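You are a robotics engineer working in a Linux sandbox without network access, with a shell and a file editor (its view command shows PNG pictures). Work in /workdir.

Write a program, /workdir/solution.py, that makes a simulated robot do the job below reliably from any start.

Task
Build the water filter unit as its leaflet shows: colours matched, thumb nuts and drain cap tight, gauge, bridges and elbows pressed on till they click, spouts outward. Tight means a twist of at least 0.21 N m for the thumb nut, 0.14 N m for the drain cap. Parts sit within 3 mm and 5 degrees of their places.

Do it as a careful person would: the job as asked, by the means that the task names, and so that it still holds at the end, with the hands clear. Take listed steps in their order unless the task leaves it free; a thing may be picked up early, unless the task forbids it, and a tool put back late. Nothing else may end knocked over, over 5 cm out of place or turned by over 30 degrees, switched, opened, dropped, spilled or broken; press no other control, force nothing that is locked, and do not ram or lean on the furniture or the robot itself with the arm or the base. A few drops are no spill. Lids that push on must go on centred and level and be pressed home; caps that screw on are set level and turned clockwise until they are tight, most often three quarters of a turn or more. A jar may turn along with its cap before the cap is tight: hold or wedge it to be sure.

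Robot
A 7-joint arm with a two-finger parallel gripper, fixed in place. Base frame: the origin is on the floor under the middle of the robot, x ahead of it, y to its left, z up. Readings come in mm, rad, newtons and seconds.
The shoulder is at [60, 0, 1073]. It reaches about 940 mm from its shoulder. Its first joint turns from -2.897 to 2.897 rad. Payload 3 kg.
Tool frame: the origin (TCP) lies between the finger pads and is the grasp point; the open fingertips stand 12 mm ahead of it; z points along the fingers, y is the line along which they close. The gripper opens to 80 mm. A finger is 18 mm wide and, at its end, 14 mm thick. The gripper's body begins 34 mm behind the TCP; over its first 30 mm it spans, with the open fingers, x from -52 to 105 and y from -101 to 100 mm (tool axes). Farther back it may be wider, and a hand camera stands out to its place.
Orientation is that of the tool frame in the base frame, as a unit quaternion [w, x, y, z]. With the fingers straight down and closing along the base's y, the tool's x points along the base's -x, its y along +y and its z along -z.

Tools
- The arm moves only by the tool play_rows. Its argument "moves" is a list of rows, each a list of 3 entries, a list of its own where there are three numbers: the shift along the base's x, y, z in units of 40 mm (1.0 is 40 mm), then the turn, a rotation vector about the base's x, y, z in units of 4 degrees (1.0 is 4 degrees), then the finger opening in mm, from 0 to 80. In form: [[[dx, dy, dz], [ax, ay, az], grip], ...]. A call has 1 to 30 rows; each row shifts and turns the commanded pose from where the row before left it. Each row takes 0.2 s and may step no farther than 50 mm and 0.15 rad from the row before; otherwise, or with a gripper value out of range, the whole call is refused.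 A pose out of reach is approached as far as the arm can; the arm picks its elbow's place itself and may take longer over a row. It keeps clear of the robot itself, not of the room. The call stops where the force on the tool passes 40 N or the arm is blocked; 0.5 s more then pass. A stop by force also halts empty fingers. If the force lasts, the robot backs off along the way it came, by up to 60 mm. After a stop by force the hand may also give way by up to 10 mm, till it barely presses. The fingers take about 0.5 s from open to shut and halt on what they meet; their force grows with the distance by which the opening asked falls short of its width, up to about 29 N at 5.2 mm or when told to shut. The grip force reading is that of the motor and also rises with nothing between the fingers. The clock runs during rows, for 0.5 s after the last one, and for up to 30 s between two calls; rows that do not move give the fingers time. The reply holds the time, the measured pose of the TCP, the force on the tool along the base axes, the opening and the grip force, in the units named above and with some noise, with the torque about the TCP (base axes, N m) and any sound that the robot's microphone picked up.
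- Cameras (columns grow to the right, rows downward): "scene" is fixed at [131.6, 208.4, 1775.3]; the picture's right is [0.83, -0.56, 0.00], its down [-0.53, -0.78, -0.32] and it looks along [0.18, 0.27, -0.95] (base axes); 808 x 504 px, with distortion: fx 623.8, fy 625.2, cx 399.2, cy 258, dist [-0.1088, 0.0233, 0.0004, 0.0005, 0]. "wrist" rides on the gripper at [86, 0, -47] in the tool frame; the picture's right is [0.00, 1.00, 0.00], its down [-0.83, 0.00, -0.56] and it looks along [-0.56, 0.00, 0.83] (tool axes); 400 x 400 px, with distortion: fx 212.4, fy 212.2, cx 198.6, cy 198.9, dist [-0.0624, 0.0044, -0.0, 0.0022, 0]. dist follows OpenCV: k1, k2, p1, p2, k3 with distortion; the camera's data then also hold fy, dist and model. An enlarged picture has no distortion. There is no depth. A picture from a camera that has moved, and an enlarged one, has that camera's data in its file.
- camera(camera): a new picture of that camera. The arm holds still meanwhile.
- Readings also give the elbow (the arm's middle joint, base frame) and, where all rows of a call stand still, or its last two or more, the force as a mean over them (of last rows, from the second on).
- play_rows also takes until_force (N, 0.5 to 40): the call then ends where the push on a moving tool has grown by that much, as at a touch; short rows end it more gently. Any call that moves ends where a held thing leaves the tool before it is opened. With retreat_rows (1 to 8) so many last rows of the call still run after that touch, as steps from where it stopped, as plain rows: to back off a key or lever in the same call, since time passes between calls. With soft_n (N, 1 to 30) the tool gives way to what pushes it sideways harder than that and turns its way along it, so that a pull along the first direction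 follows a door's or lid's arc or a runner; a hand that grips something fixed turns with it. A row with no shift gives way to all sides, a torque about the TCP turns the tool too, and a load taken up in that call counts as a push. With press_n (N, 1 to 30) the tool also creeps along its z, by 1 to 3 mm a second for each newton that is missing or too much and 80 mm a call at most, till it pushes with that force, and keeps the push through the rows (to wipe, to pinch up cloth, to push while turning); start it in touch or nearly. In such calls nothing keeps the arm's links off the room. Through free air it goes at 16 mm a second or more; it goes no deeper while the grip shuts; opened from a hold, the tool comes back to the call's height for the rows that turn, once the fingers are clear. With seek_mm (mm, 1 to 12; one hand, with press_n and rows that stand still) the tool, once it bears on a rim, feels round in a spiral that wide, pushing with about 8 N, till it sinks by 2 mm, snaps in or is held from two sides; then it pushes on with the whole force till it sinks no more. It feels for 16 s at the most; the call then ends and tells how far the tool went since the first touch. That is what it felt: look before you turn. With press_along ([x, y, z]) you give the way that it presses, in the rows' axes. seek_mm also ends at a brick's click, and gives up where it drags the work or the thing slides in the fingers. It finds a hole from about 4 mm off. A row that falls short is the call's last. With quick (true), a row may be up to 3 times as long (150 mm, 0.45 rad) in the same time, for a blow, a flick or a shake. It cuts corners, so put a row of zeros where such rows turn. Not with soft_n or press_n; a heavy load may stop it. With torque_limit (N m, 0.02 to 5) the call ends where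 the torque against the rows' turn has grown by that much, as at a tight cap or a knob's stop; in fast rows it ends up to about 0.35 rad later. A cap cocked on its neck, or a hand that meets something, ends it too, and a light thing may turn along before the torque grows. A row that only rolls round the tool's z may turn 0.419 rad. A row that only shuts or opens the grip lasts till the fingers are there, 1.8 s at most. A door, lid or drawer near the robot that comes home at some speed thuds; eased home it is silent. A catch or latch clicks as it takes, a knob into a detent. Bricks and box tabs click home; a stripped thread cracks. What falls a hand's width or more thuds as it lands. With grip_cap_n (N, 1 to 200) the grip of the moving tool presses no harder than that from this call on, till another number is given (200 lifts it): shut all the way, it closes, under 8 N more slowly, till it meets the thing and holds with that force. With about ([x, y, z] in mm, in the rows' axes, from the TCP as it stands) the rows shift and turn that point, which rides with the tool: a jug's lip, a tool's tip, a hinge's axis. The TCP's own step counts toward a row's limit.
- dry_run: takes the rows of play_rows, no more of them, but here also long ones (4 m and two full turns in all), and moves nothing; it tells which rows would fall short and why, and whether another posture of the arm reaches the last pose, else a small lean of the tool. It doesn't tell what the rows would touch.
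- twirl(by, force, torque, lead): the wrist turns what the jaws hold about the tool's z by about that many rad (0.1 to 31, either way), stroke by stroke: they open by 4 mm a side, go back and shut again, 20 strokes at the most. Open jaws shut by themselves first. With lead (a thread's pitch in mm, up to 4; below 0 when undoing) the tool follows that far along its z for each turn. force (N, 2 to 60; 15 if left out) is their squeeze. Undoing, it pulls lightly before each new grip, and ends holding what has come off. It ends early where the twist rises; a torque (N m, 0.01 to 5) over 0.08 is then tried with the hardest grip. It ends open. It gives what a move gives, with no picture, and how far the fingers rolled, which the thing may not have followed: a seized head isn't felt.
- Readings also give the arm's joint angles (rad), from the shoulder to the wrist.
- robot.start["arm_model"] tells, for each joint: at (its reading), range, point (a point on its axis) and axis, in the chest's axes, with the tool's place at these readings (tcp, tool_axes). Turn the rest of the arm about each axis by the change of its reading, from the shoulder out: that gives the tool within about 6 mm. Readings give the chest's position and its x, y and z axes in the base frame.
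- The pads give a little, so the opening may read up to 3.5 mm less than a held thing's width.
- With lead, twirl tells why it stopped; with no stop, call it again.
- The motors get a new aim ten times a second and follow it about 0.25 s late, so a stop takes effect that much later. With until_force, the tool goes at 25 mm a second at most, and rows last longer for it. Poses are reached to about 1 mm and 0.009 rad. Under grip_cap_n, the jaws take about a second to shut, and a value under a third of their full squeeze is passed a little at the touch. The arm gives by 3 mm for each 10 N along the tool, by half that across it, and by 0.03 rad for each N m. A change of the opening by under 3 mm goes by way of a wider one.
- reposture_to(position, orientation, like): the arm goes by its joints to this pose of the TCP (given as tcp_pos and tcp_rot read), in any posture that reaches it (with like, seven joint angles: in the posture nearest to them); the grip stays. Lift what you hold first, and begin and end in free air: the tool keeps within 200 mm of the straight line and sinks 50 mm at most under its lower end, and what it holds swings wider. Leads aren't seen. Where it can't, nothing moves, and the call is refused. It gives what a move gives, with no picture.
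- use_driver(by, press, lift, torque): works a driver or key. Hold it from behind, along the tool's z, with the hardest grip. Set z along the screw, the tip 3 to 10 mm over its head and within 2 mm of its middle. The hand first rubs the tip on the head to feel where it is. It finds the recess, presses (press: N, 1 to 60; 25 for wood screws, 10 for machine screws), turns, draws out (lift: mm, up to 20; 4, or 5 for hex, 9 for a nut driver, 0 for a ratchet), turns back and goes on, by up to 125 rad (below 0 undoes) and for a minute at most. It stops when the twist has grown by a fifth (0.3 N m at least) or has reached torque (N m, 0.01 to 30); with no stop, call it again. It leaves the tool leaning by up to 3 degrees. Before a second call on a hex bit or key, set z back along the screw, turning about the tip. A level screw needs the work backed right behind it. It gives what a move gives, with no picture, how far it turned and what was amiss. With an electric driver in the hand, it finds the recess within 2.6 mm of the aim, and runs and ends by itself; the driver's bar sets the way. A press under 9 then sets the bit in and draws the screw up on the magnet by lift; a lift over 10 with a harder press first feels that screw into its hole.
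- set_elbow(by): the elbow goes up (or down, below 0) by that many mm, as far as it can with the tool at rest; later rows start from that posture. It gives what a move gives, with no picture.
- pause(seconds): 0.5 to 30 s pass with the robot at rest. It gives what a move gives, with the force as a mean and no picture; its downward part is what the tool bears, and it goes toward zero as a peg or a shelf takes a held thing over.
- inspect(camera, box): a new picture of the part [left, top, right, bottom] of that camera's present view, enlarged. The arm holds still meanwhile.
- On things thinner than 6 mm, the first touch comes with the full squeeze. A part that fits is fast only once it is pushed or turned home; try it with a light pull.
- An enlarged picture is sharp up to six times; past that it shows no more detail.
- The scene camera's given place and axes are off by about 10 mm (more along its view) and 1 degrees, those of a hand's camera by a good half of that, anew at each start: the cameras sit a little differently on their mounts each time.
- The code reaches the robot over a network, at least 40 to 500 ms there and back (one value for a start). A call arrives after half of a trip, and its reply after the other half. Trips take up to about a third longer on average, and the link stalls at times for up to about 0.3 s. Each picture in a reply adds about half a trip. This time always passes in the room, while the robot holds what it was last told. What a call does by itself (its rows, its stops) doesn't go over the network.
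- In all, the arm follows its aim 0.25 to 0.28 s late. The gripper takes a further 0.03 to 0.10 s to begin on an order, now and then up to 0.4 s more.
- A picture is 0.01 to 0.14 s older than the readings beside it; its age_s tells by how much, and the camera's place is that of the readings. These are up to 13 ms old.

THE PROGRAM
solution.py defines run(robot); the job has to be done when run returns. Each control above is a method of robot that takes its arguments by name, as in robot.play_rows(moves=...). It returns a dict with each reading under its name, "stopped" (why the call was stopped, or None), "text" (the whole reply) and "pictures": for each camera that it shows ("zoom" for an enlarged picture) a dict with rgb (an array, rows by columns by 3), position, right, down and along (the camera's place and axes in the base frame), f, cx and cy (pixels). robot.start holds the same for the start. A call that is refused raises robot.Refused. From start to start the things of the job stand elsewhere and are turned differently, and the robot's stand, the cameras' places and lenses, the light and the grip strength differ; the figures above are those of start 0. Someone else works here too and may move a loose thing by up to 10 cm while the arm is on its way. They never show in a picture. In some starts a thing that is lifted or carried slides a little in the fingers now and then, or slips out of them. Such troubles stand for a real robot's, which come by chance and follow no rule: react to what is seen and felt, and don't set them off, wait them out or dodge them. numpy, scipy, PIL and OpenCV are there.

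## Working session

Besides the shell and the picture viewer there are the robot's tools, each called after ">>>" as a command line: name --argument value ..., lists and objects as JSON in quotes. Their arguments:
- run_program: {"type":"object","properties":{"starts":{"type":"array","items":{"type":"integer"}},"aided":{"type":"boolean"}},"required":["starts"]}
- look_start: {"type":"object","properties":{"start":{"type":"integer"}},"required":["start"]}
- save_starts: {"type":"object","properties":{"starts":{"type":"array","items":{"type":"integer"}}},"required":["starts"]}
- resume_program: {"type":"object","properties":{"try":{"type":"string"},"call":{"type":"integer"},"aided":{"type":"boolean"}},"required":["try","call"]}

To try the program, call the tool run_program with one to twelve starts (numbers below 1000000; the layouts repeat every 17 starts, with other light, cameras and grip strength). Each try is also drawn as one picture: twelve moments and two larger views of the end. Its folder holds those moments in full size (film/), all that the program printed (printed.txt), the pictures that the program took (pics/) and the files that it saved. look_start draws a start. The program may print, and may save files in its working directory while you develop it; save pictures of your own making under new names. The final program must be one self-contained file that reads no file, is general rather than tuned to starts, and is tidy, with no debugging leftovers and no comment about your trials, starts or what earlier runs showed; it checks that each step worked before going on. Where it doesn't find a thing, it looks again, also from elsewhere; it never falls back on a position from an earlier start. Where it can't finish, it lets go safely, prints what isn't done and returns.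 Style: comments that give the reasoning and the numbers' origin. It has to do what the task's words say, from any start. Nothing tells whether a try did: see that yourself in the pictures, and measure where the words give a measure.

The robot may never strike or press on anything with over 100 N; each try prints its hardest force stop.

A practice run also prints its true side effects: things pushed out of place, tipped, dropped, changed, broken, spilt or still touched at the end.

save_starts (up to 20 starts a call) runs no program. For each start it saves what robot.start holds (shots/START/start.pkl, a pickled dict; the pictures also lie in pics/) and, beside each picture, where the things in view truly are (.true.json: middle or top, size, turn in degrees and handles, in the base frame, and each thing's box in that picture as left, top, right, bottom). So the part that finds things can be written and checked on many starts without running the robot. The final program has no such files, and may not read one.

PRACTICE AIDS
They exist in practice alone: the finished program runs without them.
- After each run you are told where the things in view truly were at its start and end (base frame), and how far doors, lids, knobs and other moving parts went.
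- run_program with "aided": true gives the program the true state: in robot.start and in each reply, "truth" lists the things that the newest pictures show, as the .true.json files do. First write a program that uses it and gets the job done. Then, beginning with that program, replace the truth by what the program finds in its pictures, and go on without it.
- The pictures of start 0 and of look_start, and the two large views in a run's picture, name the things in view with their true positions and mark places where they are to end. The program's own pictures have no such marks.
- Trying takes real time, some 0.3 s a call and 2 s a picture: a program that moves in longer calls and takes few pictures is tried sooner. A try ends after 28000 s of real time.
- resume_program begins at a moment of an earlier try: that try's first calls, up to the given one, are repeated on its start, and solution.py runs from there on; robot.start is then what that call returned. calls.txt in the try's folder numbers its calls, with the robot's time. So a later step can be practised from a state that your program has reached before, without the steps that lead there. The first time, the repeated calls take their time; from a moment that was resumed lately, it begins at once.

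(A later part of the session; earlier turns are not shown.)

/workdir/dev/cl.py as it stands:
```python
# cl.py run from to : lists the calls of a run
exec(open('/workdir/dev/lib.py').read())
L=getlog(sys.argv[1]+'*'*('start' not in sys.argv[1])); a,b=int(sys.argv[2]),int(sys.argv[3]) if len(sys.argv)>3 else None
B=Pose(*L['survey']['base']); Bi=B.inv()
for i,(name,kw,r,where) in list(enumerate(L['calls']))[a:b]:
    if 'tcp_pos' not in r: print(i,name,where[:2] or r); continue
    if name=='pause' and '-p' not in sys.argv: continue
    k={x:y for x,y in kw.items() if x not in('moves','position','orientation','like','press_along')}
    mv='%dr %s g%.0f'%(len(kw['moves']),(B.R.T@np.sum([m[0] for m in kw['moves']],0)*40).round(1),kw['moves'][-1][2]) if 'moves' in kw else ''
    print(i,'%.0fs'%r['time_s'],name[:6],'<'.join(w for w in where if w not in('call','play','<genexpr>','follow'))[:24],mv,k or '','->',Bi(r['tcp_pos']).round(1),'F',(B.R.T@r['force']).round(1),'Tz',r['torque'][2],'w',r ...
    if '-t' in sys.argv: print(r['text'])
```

```bash
cd /workdir; for s in 0 2 4 5 6 7 8 9; do echo "== $s"; grep -B1 -h '^\*\*.*Setback' runs/024_start$s/dev.txt | grep -v '^--' | sed 's/Setback: //; s/ base([^)]*)[0-9.]*//' | cut -c1-230 | head -12; done
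```

```text
== 0
#116 bridge(21,142)>(180,-105) c0.6 L0 s0.0 pin(0.0,0.0)0.05
**[125] the bridge isn't where it was
#530 seal ring(-377,-141) c0.2 L0 s0.0 pin(0.2,1.4)0.92 hold(0.6,-0.5,-1.2)0.84 hold(-0.1,-0.1,-0.7)0.88 aim(-0.8,0.3)0.84 end(0.4,0.7,0.1) ver(0.0,0.0,0.0)0.34
**[564] the seal ring doesn't sit on its seat
#571 seal ring(-214,6) c0.4 L10 s0.0 pin(-1.0,0.7)0.93 hold(0.8,-0.4,-0.3)0.89 hold(-0.7,0.5,-1.2)0.83 aim(-0.5,0.2)0.79
**[606] the seal ring stuck 6 mm over its seat hold(2.0,-1.1,-0.7)0.91 TRUE(1.4,-0.4,-1.9) t0
#624 seal ring(-215,6) c0.4 L0 s0.0
**[630] the thumb nut has been moved
#645 seal ring(-215,6) c0.4 L0 s0.0
**[650] the thumb nut has been moved
#665 seal ring(-215,6) c0.4 L0 s0.0
**[670] the thumb nut has been moved
== 2
#169 thumb nut(215,144)>(255,-0) c1.0 L20 s0.0 pin(-0.6,-1.3)0.80 hold(-0.8,-0.1,1.3)0.59 !![188 play_r] stopped in row 7: the held thing left the tool; the commanded pose is now the measured one
**[188] stopped on the way
#427 gauge(234,235) c2.8 L50 s0.0 SW pin(0.8,-1.5)0.93 hold(0.4,-0.4,0.3)0.56 hold(3.6,-1.3,0.9)0.83 aim(0.4,0.2)0.81
**[451] something was in the way hold(-2.0,1.3)0.74 TRUE(-5.9,0.4,3.3) t4
#650 seal ring(-302,-144) c0.1 L0 s0.0 pin(-0.5,1.8)0.93 hold(0.6,-0.8,-0.3)0.91 hold(-0.7,0.4,-0.5)0.85 aim(-0.6,-0.7)0.84 end(0.7,1.2,-1.0) ver(0.0,0.0,0.0)0.36
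**[684] the seal ring doesn't sit on its seat
#691 seal ring(-222,-117) c0.5 L0 s0.0 pin(-0.6,2.7)0.85 hold(0.2,-0.7,-0.4)0.90 hold(-0.9,-0.1,-0.3)0.86 aim(-0.6,-0.2)0.82
**[724] the seal ring stuck 8 mm over its seat hold(0.9,-0.8,0.3)0.87
#742 seal ring(-224,-115) c0.5 L0 s0.0 pin(0.3,0.8)0.91 hold(0.7,-0.6,-0.3)0.91 hold(-0.6,0.1,-0.6)0.87 aim(-0.4,-0.3)0.83
**[775] the seal ring stuck 7 mm over its seat hold(1.8,-1.3,-0.8)0.91 TRUE(2.2,-0.2,-1.0) t0
#793 seal ring(-225,-114) c0.5 L0 s0.0 pin(0.6,-0.1)0.86 hold(0.3,-0.5,-0.4)0.91 hold(-0.8,0.2,-0.4)0.80 aim(-0.7,-0.1)0.83
**[826] the seal ring stuck 7 mm over its seat hold(1.4,-1.4,-0.4)0.91
== 4

**[241] the fingers missed the blue elbow
#475 black cartridge(-332,-161) c0.0 L10 s0.0
**[481] the orange cartridge has been moved
#497 black cartridge(-332,-161) c0.0 L10 s0.0
**[503] the orange cartridge has been moved
#519 black cartridge(-332,-161) c0.0 L10 s0.0
**[525] the orange cartridge has been moved
== 5
#116 bridge(-17,140)>(-105,-180) c1.0 L10 s0.0 pin(0.0,0.0)0.07
**[125] the bridge isn't where it was
#350>(-100,-0) c0.1 L0 s0.0
**[357] something was in the way
#634 green cartridge(-245,187) c0.5 L0 s0.0 pin(-0.0,-0.8)0.87 hold(1.0,-0.8,-0.5)0.82
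**[651] no clear way there
**[652] no clear way there
**[653] no clear way there
**[654] no clear way there
**[655] no clear way there
== 6
#116 teal cartridge(198,119)>(-135,-210) c0.3 L0 s0.0 pin(0.1,-0.1)0.82 hold(1.1,-0.4)0.81 !![133 play_r] stopped in row 7: the held thing left the tool; the commanded pose is now the measured one
**[133] stopped on the way
#200 gauge(105,-211) c0.0 L10 s0.0 pin(5.5,5.0)0.18
**[211] the gauge isn't where it was
#452 green cartridge(-264,117) c0.3 L0 s0.0 pin(1.1,-0.5)0.87 hold(0.4,-0.6,-0.5)0.85 !![470 play_r] heard: thud stopped in row 14: the held thing left the tool; the commanded pose is now the measured one
**[470] stopped on the way
#650 orange cartridge(44,142) c0.4 L0 s0.0
**[655] the seal ring has been moved
#846 orange cartridge(44,142) c0.4 L0 s0.0 pin(-0.1,-0.4)0.80 hold(0.4,-0.6)0.79 hold(0.8,-0.9)0.87 aim(0.6,-0.4)0.87 end(0.3,0.3,-0.1) ver(-0.1,0.6,0.4)0.86
**[1039] no way to go on
**[1206] no way to go on
**[1373] no way to go on
== 7
#142 red elbow(203,14)>(-195,-90) c1.2 L0 s0.0 pin(-1.2,-0.7,0.8)0.73 hold(-1.7,1.0,1.7)0.46 hold(1.5,1.6,0.6)0.36
**[166] something was in the way hold(1.7,1.4,0.6)0.31
**[172] something was in the way hold(2.1,1.9,0.8)0.35 !![178 play_r] stopped in row 13: the held thing left the tool; the commanded pose is now the measured one
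**[178] something was in the way
#345 seal ring(-135,138)>(-225,-15) c1.2 L10 s-0.4
**[351] the thumb nut has been moved
#378 seal ring(-135,138)>(-225,-15) c1.2 L10 s-0.4
**[383] the black cartridge has been moved
#410 seal ring(-135,138)>(-225,-15) c1.2 L10 s-0.4
**[415] the thumb nut has been moved
#442 seal ring(-135,138)>(-225,-15) c1.2 L10 s-0.4
**[447] the black cartridge has been moved
== 8
#300>(100,0) c0.1 L0 s0.0
**[306] something was in the way
#313 gauge(205,-180) c0.0 L10 s0.0 pin(1.2,1.5)0.90 hold(0.3,-0.5,0.4)0.82 hold(3.3,-1.5,-0.4)0.69 aim(0.3,2.1)0.59 SEEK end(-0.1,0.7,0.0)
**[348] no way to go on
**[355] no way to go on base(-0.1,-0.1)0.92
**[368] no way to go on
**[375] no way to go on base(-0.2,0.0)0.92
**[388] no way to go on
**[395] no way to go on
== 9
#116 teal cartridge(242,-18)>(60,-210) c0.3 L0 s0.0
**[122] the drain cap has been moved
#267 bridge(-239,-29)>(-315,-15) c0.3 L10 s0.0 pin(0.0,0.0)0.07
**[277] the bridge isn't where it was
#1214 blue elbow(260,-72) c0.1 L0 s0.0 pin(0.4,1.4,2.8)0.58
**[1225] something was in the way
#1232 blue elbow(258,-86) c0.1 L0 s0.0 pin(2.3,2.6,-0.4)0.57
**[1242] something was in the way
#1249 blue elbow(258,-82) c0.1 L0 s0.0 pin(1.4,2.0,6.8)0.57
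**[1259] something was in the way
#1266 blue elbow(257,-80) c0.1 L0 s0.0 pin(1.3,0.9,2.5)0.57
**[1276] something was in the way
```

```bash
cd /workdir; export OMP_NUM_THREADS=1; c() { python3 dev/cl.py 024_start$1 $2 $3 | cut -c1-175 | sed 's/Tz [^ ]* //'; echo; }; c 2 184 191; c 6 129 135; c 6 466 472; c 7 158 180; c 5 355 359; c 8 304 308; c 2 447 453; grep -A3 '^\*\*\[188' runs/024_start2/dev.txt | cut -c1-150;  grep -A2 '^\*\*\[133' runs/024_start6/dev.txt | cut -c1-150
```

```text
184 310s play_r stand<fingers<grasp<take 1r [0. 0. 0.] g0  -> [221.3 143.6  19.8] F [ 0.3 -1.1  0.4] w 28.3 
186 inspect ['zoom', 'look']
187 313s play_r rise<take<carry_out<_car 3r [ 0.  0. 10.] g0  -> [220.9 143.9  30. ] F [-0.6  0.2 -1.6] w 28.3 
188 315s play_r travel<come_over<set_dow 14r [  37.6 -143.6  164.8] g0  -> [224.9 136.6 189.5] F [ 0.4 -0.2 -0.8] w 0.0 stopped in row 7: the held thing left th
189 316s play_r rise<recover<work<run<ru 4r [ 0.  0. 30.] g0  -> [224.  137.3 219.9] F [ 0.5 -0.1 -0.5] w 0.0 
190 322s play_r travel<visit<look_down_o 24r [-213.5 -149.   130.1] g0  -> [ 11. -12. 350.] F [ 0.7  0.6 -0.2] w 0.0 

129 170s play_r stand<fingers<grasp<take 1r [0. 0. 0.] g0  -> [197.9 119.1 117.3] F [-0.4 -0.1 -0.1] w 43.6 
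131 inspect ['zoom', 'look']
132 173s play_r rise<take<carry_out<_car 3r [ 0.  0. 10.] g0  -> [198.2 119.9 126.7] F [-0.5  0.6 -1.4] w 43.6 
133 175s play_r travel<come_over<set_dow 21r [-332.5 -329.6  165.6] g0  -> [162.5 108.7 292.8] F [-2.2  0.5  0.6] w 0.1 stopped in row 7: the held thing left th
134 176s play_r rise<recover<work<run<ru 4r [ 0.  0. 30.] g0  -> [165.3 108.6 321.2] F [ 0.2  0.9 -0.5] w 0.1 

466 727s play_r stand<fingers<grasp<take 1r [0. 0. 0.] g0  -> [-263.3  118.   124. ] F [ 0.5  0.1 -0.7] w 43.5 
468 inspect ['zoom', 'look']
469 730s play_r rise<take<carry_out<_car 3r [ 0.  0. 10.] g0  -> [-263.2  117.6  133.5] F [ 0.3 -0.4 -1.6] w 43.5 
470 733s play_r travel<come_over<fit<car 19r [347.2 -93.4 180. ] g0  -> [-74.5 107.7 329.4] F [2.2 1.1 1.2] w 0.0 stopped in row 14: the held thing left t
471 735s play_r rise<recover<work<run<ru 4r [ 0.  0. 30.] g0  -> [-77.2 107.5 357.9] F [-0.2 -0.8  0.3] w 0.0 

158 inspect ['zoom', 'look']
159 281s play_r rise<take<carry_out<_car 3r [ 0.  0. 10.] g0  -> [203.   20.   29.6] F [-1.1  0.9  0.4] w 16.3 
160 288s play_r travel<come_over<set_dow 30r [-310.5  -44.8  220. ] g0  -> [-108.   -24.5  249.5] F [ 0.   0.6 -0.4] w 15.7 
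161 291s play_r travel<come_over<set_dow 8r [-88.8 -52.   -0. ] g0  -> [-196.   -76.3  249.6] F [ 0.8 -0.4  0.4] w 15.7 
162 292s repost settle<travel<come_over<   -> [-196.2  -76.6  249.9] F [-0.4  0.4 -0.2] w 15.7 
163 294s play_r travel<come_over<set_dow 2r [ -0.1  -0.2 -54.6] g0  -> [-196.3  -75.   195.9] F [-0.3  0.8 -0.3] w 15.7 
165 inspect ['zoom', 'look']
166 304s play_r lower<set_down<carry_out 13r [  -0.1   -1.9 -168.5] g0 {'until_force': 3.5} -> [-196.9  -79.3   30.6] F [-0.2 -0.7  0.8] w 15.7 stopped in row 13: the
167 306s play_r rise<recover<work<run<ru 6r [ 0.  0. 25.] g0 {'until_force': 15} -> [-196.5  -79.    55.9] F [-0.9 -0.6  0. ] w 15.7 
168 309s play_r travel<come_over<set_dow 10r [  0.4   2.3 140. ] g0  -> [-195.7  -77.5  195. ] F [ 1.3 -0.2 -1.1] w 15.7 
169 310s repost settle<travel<come_over<   -> [-195.4  -76.5  196.3] F [-0.4  0.1 -0.7] w 15.7 
171 inspect ['zoom', 'look']
172 320s play_r lower<set_down<recover<w 13r [  -0.7   -0.1 -168.9] g0 {'until_force': 3.5} -> [-196.5  -77.1   30.8] F [0.2 1.  0.9] w 15.7 stopped in row 13: the for
173 322s play_r rise<recover<work<run<ru 6r [ 0.  0. 25.] g0 {'until_force': 15} -> [-195.8  -77.2   56.1] F [-0.2  1.2  0.7] w 15.7 
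174 324s play_r travel<come_over<set_dow 6r [ -0.4   0.4 140. ] g0  -> [-197.3  -76.3  194.9] F [-0.2 -1.1 -0.7] w 15.7 
175 325s repost settle<travel<come_over<   -> [-196.   -76.7  196.4] F [-0.3  0.   0. ] w 15.7 
177 inspect ['zoom', 'look']
178 335s play_r lower<set_down<recover<w 13r [  -0.2    0.1 -168.9] g0 {'until_force': 3.5} -> [-195.9  -75.9   29. ] F [-0.5 -0.1  1.2] w 0.0 stopped in row 13: the h
179 336s play_r rise<recover<work<run<ru 4r [ 0.  0. 30.] g0  -> [-196.5  -75.7   58.9] F [ 1.3 -0.  -0.1] w 0.0 

356 camera ['wide', 'review']
357 640s play_r lower<grasp<slide<carry_ 11r [   0.1    0.1 -144.2] g71 {'until_force': 3.5} -> [-26.5  25.6  98.7] F [ 0.5 -0.   0.9] w 71.1 stopped in row 8: the fo
358 641s play_r rise<recover<work<run<ru 4r [ 0.  0. 30.] g71  -> [-26.9  24.5 128.9] F [-0.2  0.6  0.9] w 71.1 

305 camera ['wide', 'review']
306 648s play_r lower<grasp<slide<carry_ 11r [  -0.1    0.5 -144.2] g71 {'until_force': 3.5} -> [-32.1  31.5 132.2] F [-0.6 -0.2  0.7] w 71.7 stopped in row 6: the fo
307 650s play_r rise<recover<work<run<ru 4r [ 0.  0. 30.] g71  -> [-30.9  31.8 163.4] F [ 0.2  0.8 -0.4] w 71.7 

447 808s repost settle<lower<fit<carry_o   -> [-51.7 -33.4  95.4] F [0.4 0.3 0. ] w 36.1 
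449 inspect ['zoom', 'look']
450 inspect ['zoom', 'aim']
451 812s play_r lower<fit<carry_out<_car 3r [  1.    0.4 -26.1] g0 {'until_force': 3.5} -> [-51.2 -32.2  70.8] F [-0.4 -1.1  0.3] w 36.3 stopped in row 3: the force on
452 814s play_r rise<recover<work<run<ru 6r [ 0.  0. 25.] g0 {'until_force': 15} -> [-51.3 -33.8  95.7] F [-0.4  0.1 -0.7] w 36.3 

**[188] Setback: stopped on the way base(0.1,-0.1)0.92
#203 thumb nut(224,144)>(255,0) c1.0 L20 s-0.4 pin(-0.9,1.6)0.81 hold(-1.0,0.3,1.2)0.65 hold(0.2,-0.4,1.5)0.51
#228 orange cartridge(69,122)>(-150,-105) c0.3 L0 s0.0 pin(-0.9,-1.0)0.86 hold(0.6,-0.7,-0.3)0.85 hold(0.5,-0.6,-0.4)0.85
#253 teal cartridge(-76,136)>(-270,-90) c0.3 L0 s0.0 pin(0.5,-0.7)0.84 hold(0.4,-0.6)0.83 hold(-0.3,-0.7,-0.3)0.90
**[133] Setback: stopped on the way base(0.0,0.2)0.93
#148 teal cartridge(196,118)>(-135,-210) c0.3 L0 s0.0 pin(0.3,0.3)0.75 hold(0.5,-0.3)0.72 hold(0.2,-0.1)0.75
#173 blue elbow(188,47)>(240,180) c1.7 L20 s0.8 pin(0.5,0.8,-4.1)0.81 hold(-2.5,1.1,-0.7)0.70 hold(-1.3,0.2,3.6)0.80
```

```bash
cd /workdir && ls && wc -l src/* && cat src/00_head.py src/10_vision.py
```

```text
__pycache__
dev
old
pics
runs
shots
solution.py
src
start0
   75 src/00_head.py
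  290 src/10_vision.py
  215 src/20_arm.py
   94 src/30_parts.py
   26 src/32_steps.py
   58 src/40_room.py
  115 src/50_sight.py
  110 src/51_find.py
   90 src/52_relief.py
  125 src/60_plan.py
  274 src/62_grips.py
  153 src/70_scout.py
  265 src/72_hands.py
   66 src/80_job.py
 1956 total
"""Builds the water filter unit in the leaflet's order."""
import itertools
import re
from dataclasses import dataclass, replace
from functools import cached_property, lru_cache

import cv2
import numpy as np
from scipy import ndimage
from scipy.optimize import least_squares
from scipy.spatial import ConvexHull
from scipy.spatial.transform import Rotation

# Lengths are in mm, angles in rad and forces in N, unless a name says otherwise.
UP = np.array([0.0, 0.0, 1.0])
DEG = np.pi / 180


# ---------------------------------------------------------------- poses

def unit(v):
    return np.asarray(v, float) / np.linalg.norm(v)


def wrap(angle, period=2 * np.pi):
    return (angle + period / 2) % period - period / 2


def turn(rotvec):
    return Rotation.from_rotvec(rotvec).as_matrix()


def rotvec(matrix):
    return Rotation.from_matrix(matrix).as_rotvec()


class Pose:
    """A rigid placement: pose(points) maps points, pose @ other chains placements."""

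    def __init__(self, p=(0, 0, 0), R=None):
        self.p = np.array(p, float)
        self.R = np.eye(3) if R is None else np.array(R, float)

    @staticmethod
    def flat(x, y, z, yaw=0.0):
        return Pose((x, y, z), turn(yaw * UP))

    def __call__(self, points):
        return np.asarray(points, float) @ self.R.T + self.p

    def __matmul__(self, other):
        return Pose(self(other.p), self.R @ other.R)

    def inv(self):
        return Pose(-self.p @ self.R, self.R.T)

    def shifted(self, by):
        return Pose(self.p + by, self.R)

    def raised(self, by):
        return self.shifted(by * UP)

    def nudged(self, six):
        """Shifted and turned along and about its own axes."""
        return self @ Pose(six[:3], turn(six[3:6]))

    @property
    def yaw(self):
        return np.arctan2(self.R[1, 0], self.R[0, 0])

    @property
    def tilt(self):
        return np.arccos(np.clip(self.R[2, 2], -1, 1))


# ---------------------------------------------------------------- pictures

class View:
    """A picture and the camera that took it; fix corrects the camera's given place."""

    def __init__(self, picture, fix=None):
        self.rgb = np.ascontiguousarray(picture["rgb"])
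        axes = np.array([picture[k] for k in ("right", "down", "along")], float).T
        u, _, vt = np.linalg.svd(axes)
        self.given = Pose(picture["position"], u @ vt)
        self.pose = self.given if fix is None else self.given.nudged(fix)
        self.f = np.array([picture["f"], picture.get("fy", picture["f"])], float)
        # The camera's data count from the first pixel's corner, arrays from its middle.
        self.c = np.array([picture["cx"], picture["cy"]]) - 0.5
        self.dist = np.array(picture.get("dist", np.zeros(5)), float)
        self.size = np.array(self.rgb.shape[1::-1])
        self.smooth = cv2.GaussianBlur(self.rgb.astype(np.float32), (0, 0), 0.8)
        self.gain = np.ones(3, np.float32)
        self.hiders, self.tool, self.maps = [], None, {}

    def balance(self, gain=None):
        """Sets the colour balance, if none is given from the pale grey of bench and paper."""
        pixels = self.smooth[::4, ::4].reshape(-1, 3)
        value = pixels.max(1)
        pale = pixels[(np.ptp(pixels, axis=1) < 0.25 * value) & (value > 0.75 * np.median(value))]
        pale = np.median(pale if len(pale) > 50 else pixels, axis=0) + 1
        self.gain = pale.mean() / pale if gain is None else gain
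        self.grey, self.maps = pale.mean(), {}

    def paint(self, colour):
        """How much each pixel looks like this paint."""
        if colour not in self.maps:
            # The light is uneven, so black and white are told from what lies within 10 degrees.
            small = cv2.medianBlur(self.rgb.max(2)[::4, ::4], 2 * int(min(self.f[0] / 24, 50)) + 1)
            around = cv2.resize(small, self.rgb.shape[1::-1]).astype(np.float32) + 1
            self.maps[colour] = likeness(self.smooth * self.gain, colour, around)
        return self.maps[colour]

    def distort(self, xy):
        k1, k2, p1, p2, k3 = self.dist
        x, y = xy[..., 0], xy[..., 1]
        # The lens polynomial holds only inside the picture, so it is frozen beyond.
        r2 = np.minimum(x * x + y * y, 2.5)
        k = 1 + r2 * (k1 + r2 * (k2 + r2 * k3))
        return np.stack([x * k + 2 * p1 * x * y + p2 * (r2 + 2 * x * x),
                         y * k + p1 * (r2 + 2 * y * y) + 2 * p2 * x * y], -1)

    def project(self, points, pose=None):
        pose = pose or self.pose
        q = (np.asarray(points, float) - pose.p) @ pose.R
        xy = q[..., :2] / np.maximum(q[..., 2:], 1.0)
        return (self.distort(xy) if self.dist.any() else xy) * self.f + self.c

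    def rays(self, uv):
        want = (np.asarray(uv, float) - self.c) / self.f
        xy = want.copy()
        for _ in range(8 if self.dist.any() else 0):
            xy += want - self.distort(xy)
        return np.concatenate([xy, np.ones_like(xy[..., :1])], -1) @ self.pose.R.T

    def on_level(self, uv, z):
        """Where the rays of these pixels meet the level z."""
        d = self.rays(uv)
        return self.pose.p + d * (z - self.pose.p[2]) / np.minimum(d[..., 2:], -1e-3)

    def inside(self, uv, margin=0):
        return np.all((uv >= margin) & (uv <= self.size - 1 - margin), axis=-1)

    def px_per_mm(self, point):
        return self.f[0] / max((point - self.pose.p) @ self.pose.R[:, 2], 20.0)

    def near(self, points, solids, margin):
        """Those of the solids that show within about margin mm of the points."""
        uv, margin = self.project(points), margin * self.px_per_mm(points.mean(0))
        low, high = uv.min(0) - margin, uv.max(0) + margin
        return [solid for solid in solids for uv in [self.project(solid.points)]
                if np.all((uv.max(0) > low) & (uv.min(0) < high))]

    def cover(self, solids):
        """The mask of the pixels that these solids fill."""
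        mask = np.zeros(self.rgb.shape[:2], np.uint8)
        for solid in solids:
            self.fill(mask, solid, 1)
        return mask

    def fill(self, mask, solid, value):
        corners = cv2.convexHull(self.project(solid.points).clip(-3e3, 3e3).astype(np.float32))
        cv2.fillConvexPoly(mask, np.round(corners * 16).astype(np.int32), value, shift=4)

    def sample(self, uv):
        """White-balanced colours at the pixels uv (rows by columns by 2)."""
        uv = np.asarray(uv, np.float32)
        return self.gain * cv2.remap(self.smooth, uv[..., 0], uv[..., 1], cv2.INTER_LINEAR,
                                     borderMode=cv2.BORDER_REPLICATE)


def ramp(x, zero, one):
    return np.clip((x - zero) / (one - zero), 0, 1)


# Middle and half width of each paint's hue (degrees), and the least saturation.
HUES = {"red": (4, 14, 0.33), "orange": (26, 13, 0.45), "brass": (40, 14, 0.45),
        "yellow": (46, 13, 0.45), "green": (100, 30, 0.35), "teal": (180, 22, 0.4),
        "blue": (220, 20, 0.45)}
PAINTS = {"black", "white", *HUES}


def likeness(rgb, colour, around=128.0):
    """From 0 to 1, how much pixels look like a paint, given the brightness around them."""
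    hsv = cv2.cvtColor(np.asarray(rgb, np.float32) / 255, cv2.COLOR_RGB2HSV)
    hue, sat, value = hsv[..., 0], hsv[..., 1], hsv[..., 2] * 255
    if colour == "black":
        return ramp(value / around, 0.66, 0.48) * ramp(sat, 0.5, 0.35)
    if colour == "white":
        return ramp(value / around, 1.06, 1.2) * ramp(sat, 0.25, 0.15)
    middle, half, least = HUES[colour]
    return (ramp(np.abs(wrap(hue - middle, 360)), half + 4, half - 2)
            * ramp(sat, least - 0.12, least + 0.08) * ramp(value, 12, 28))


# ---------------------------------------------------------------- shapes

class Solid:
    """A convex piece of a thing, given by its corners. Colour None only hides others."""

    def __init__(self, points, colour):
        self.points = np.asarray(points, float)
        self.colour = colour
        self.faces = np.unique(ConvexHull(self.points).equations.round(6), axis=0)

    def placed(self, pose, hide=False):
        other = object.__new__(Solid)
        other.points, other.colour = pose(self.points), None if hide else self.colour
        normals = self.faces[:, :3] @ pose.R.T
        other.faces = np.column_stack([normals, self.faces[:, 3] - normals @ pose.p])
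        return other

    def depth(self, eye, rays):
        """How far each ray runs till it enters this solid; inf where it misses."""
        slope = rays @ self.faces[:, :3].T
        with np.errstate(divide="ignore", invalid="ignore"):
            t = -(self.faces[:, :3] @ eye + self.faces[:, 3]) / slope
        enter = np.where(slope < 0, t, 0).max(axis=1)
        leave = np.where(slope > 0, t, np.inf).min(axis=1)
        return np.where(enter < leave, enter, np.inf)


def lathe(profile, colour, at=(0, 0, 0), along_x=False):
    """A turned solid from (height, radius) pairs, upright or lying along x."""
    a = np.arange(40) * 2 * np.pi / 40
    points = np.vstack([np.column_stack([r * np.cos(a), r * np.sin(a), np.full(40, h)])
                        for h, r in profile])
    return Solid((points[:, [2, 0, 1]] if along_x else points) + at, colour)


def block(xs, ys, zs, colour):
    return Solid(list(itertools.product(xs, ys, zs)), colour)


def placed(solids, pose, hide=False):
    return [s.placed(pose, hide) for s in solids]


def front_solid(view, solids, uv):
    """The index of the solid seen at each pixel; len(solids) where there is none."""
    rays = view.rays(uv)
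    depths = [s.depth(view.pose.p, rays) for s in solids] + [np.full(len(uv), 1e9)]
    return np.argmin(depths, axis=0)


def outline(view, solids, paints, spacing=5.0):
    """Visible points on the borders of the painted areas.

    Gives the points in space, the normals in the picture (out of the paint) and the paints.
    """
    points, normals, owner = [], [], []
    for i, solid in enumerate(solids):
        if solid.colour is None:
            continue
        uv = view.project(solid.points)
        ring = cv2.convexHull(uv.astype(np.float32), returnPoints=False).ravel()
        ring = np.append(ring, ring[0])
        sides = np.diff(uv[ring], axis=0)
        lengths = np.linalg.norm(sides, axis=1) + 1e-9
        run = np.append(0, np.cumsum(lengths))
        at = np.linspace(0, run[-1], int(np.clip(run[-1] / spacing, 24, 220)), endpoint=False)
        at += at[1] / 2
        k = np.searchsorted(run, at) - 1
        share = ((at - run[k]) / lengths[k])[:, None]
        points.append(solid.points[ring[k]] * (1 - share) + solid.points[ring[k + 1]] * share)
        normal = sides[k][:, ::-1] * [1, -1] / lengths[k][:, None]
        normals.append(normal * np.sign(np.sum(normal * (uv[ring[k]] - uv.mean(0)), 1))[:, None])
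        owner.append(np.full(len(k), i))
    points, normals, owner = np.vstack(points), np.vstack(normals), np.concatenate(owner)
    uv = view.project(points)
    colours = np.array([s.colour or "hidden" for s in solids] + ["beyond"])
    inner, outer = (front_solid(view, solids, uv + px * normals) for px in (-0.7, 1.5))
    within, without = colours[inner], colours[outer]
    # Where two paints meet, the one named first tells the edge.
    ranks = np.array([(*paints, colour).index(colour) for colour in colours])
    painted = ranks[inner] <= ranks[outer]
    keep = ((inner == owner) & (within != without) & (without != "hidden")
            & (np.minimum(ranks[inner], ranks[outer]) < len(paints)) & view.inside(uv, 4))
    normals = np.where(painted[:, None], normals, -normals)
    return points[keep], normals[keep], np.where(painted, within, without)[keep]


def find_edges(view, uv, normals, paints, reach):
    """Searches along each normal for the paint's end: the offsets (px) and which were found."""
    side = 3
    steps = np.arange(-reach - side, reach + side + 1)
    where = uv[:, None] + normals[:, None] * steps[:, None]
    rgb = view.sample(where)
    k = np.arange(side, len(steps) - side)
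    total = np.cumsum(np.pad(rgb, ((0, 0), (1, 0), (0, 0))), axis=1) / side
    inner, outer = total[:, k] - total[:, k - side], total[:, k + side + 1] - total[:, k + 1]
    # Grey parts have no colour to go by, only a step in it.
    step = np.linalg.norm(inner - outer, axis=2) / (np.linalg.norm(inner + outer, axis=2) + 30)
    drop = step / (step + 0.06)
    for paint in set(paints) & PAINTS:
        a, b = inner[paints == paint], outer[paints == paint]
        if paint in HUES:
            drop[paints == paint] = likeness(a, paint) - likeness(b, paint)
        else:
            drop[paints == paint] *= ((a.max(2) > b.max(2)) == (paint == "white")) * (np.ptp(a, axis=2) < 50)
    drop *= view.inside(where[:, k], 2)
    best = np.argmax(drop * (1 - 0.4 * np.abs(steps[k]) / (reach + 1)), axis=1)
    rows = np.arange(len(uv))
    # The steepest change of colour nearby is the edge itself, whatever the thresholds.
    slope = np.linalg.norm(ndimage.gaussian_filter1d(rgb, 0.8, axis=1, order=1), axis=2)
    near = k[best][:, None] + np.arange(-2, 3)
    peak = near[rows, np.argmax(slope[rows[:, None], near], axis=1)]
    a, b, c = slope[rows, peak - 1], slope[rows, peak], slope[rows, peak + 1]
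    fine = np.clip(0.5 * (c - a) / np.maximum(2 * b - a - c, 1e-6), -0.7, 0.7)
    return steps[peak] + fine, drop[rows, best] > 0.4


def fit(views, solids, paints, pose_of, start, prior, reaches=(5, 2.5, 1.2, 0.8), hiders=(),
        camera_of=None):
    """Moves a thing until its outline lies on the pictures' edges.

    pose_of(x) places the thing, prior holds the spread of each number in x about start,
    and reaches are the search widths in mm. With camera_of(view, x) the cameras move too.
    Gives x and the share of the outline that lies on an edge; that tends to a half where
    little of the outline is in sight.
    """
    start = np.array(start, float)
    x, share = start.copy(), 0.0
    corners = np.vstack([s.points for s in placed(solids, pose_of(x))])
    screens = [view.near(corners, list(hiders) + view.hiders, 20) for view in views]
    for reach in reaches:
        pose, marks, total = pose_of(x), [], 0
        scene = placed(solids, pose)
        for view, screen in zip(views, screens):
            if camera_of:
                view.pose = camera_of(view, x)
            points, normals, colours = outline(view, scene + screen, paints)
            if len(points) < 6:
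                continue
            scale = view.px_per_mm(points.mean(0))
            uv = view.project(points)
            offsets, found = find_edges(view, uv, normals, colours, int(max(reach * scale, 3)))
            total += len(points)
            marks.append((view, pose.inv()(points[found]), normals[found],
                          (uv + normals * offsets[:, None])[found], max(1.0, 0.25 * scale)))
        if sum(len(m[1]) for m in marks) < 10:
            return x, 10 / (total + 20)

        def misses(x):
            """Distances from outline to edge, in units of a pixel or 0.25 mm, the larger."""
            pose = pose_of(x)
            return np.concatenate([
                np.sum((view.project(pose(points), camera_of and camera_of(view, x)) - edge)
                       * normals, axis=1) / grain for view, points, normals, edge, grain in marks])

        for width in (4 * reach + 1, 2 * reach + 1, reach + 0.5):
            miss = misses(x)
            slopes = np.column_stack([(misses(x + d) - miss) / d.sum()
                                      for d in np.diag(np.minimum(prior, 1) * 1e-3)])
            # Cauchy weights drop stray edges; neighbouring points are far from independent.
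            weight = 0.3 / (1 + (miss / width) ** 2) ** 2
            normal = slopes.T * weight @ slopes + np.diag(1 / np.square(prior))
            x = x - np.linalg.solve(normal, slopes.T @ (weight * miss) + (x - start) / np.square(prior))
        share = (np.sum(np.abs(misses(x)) < 2) + 10) / (total + 20)
    if camera_of:
        for view in views:
            view.pose = camera_of(view, x)
    return x, share
```

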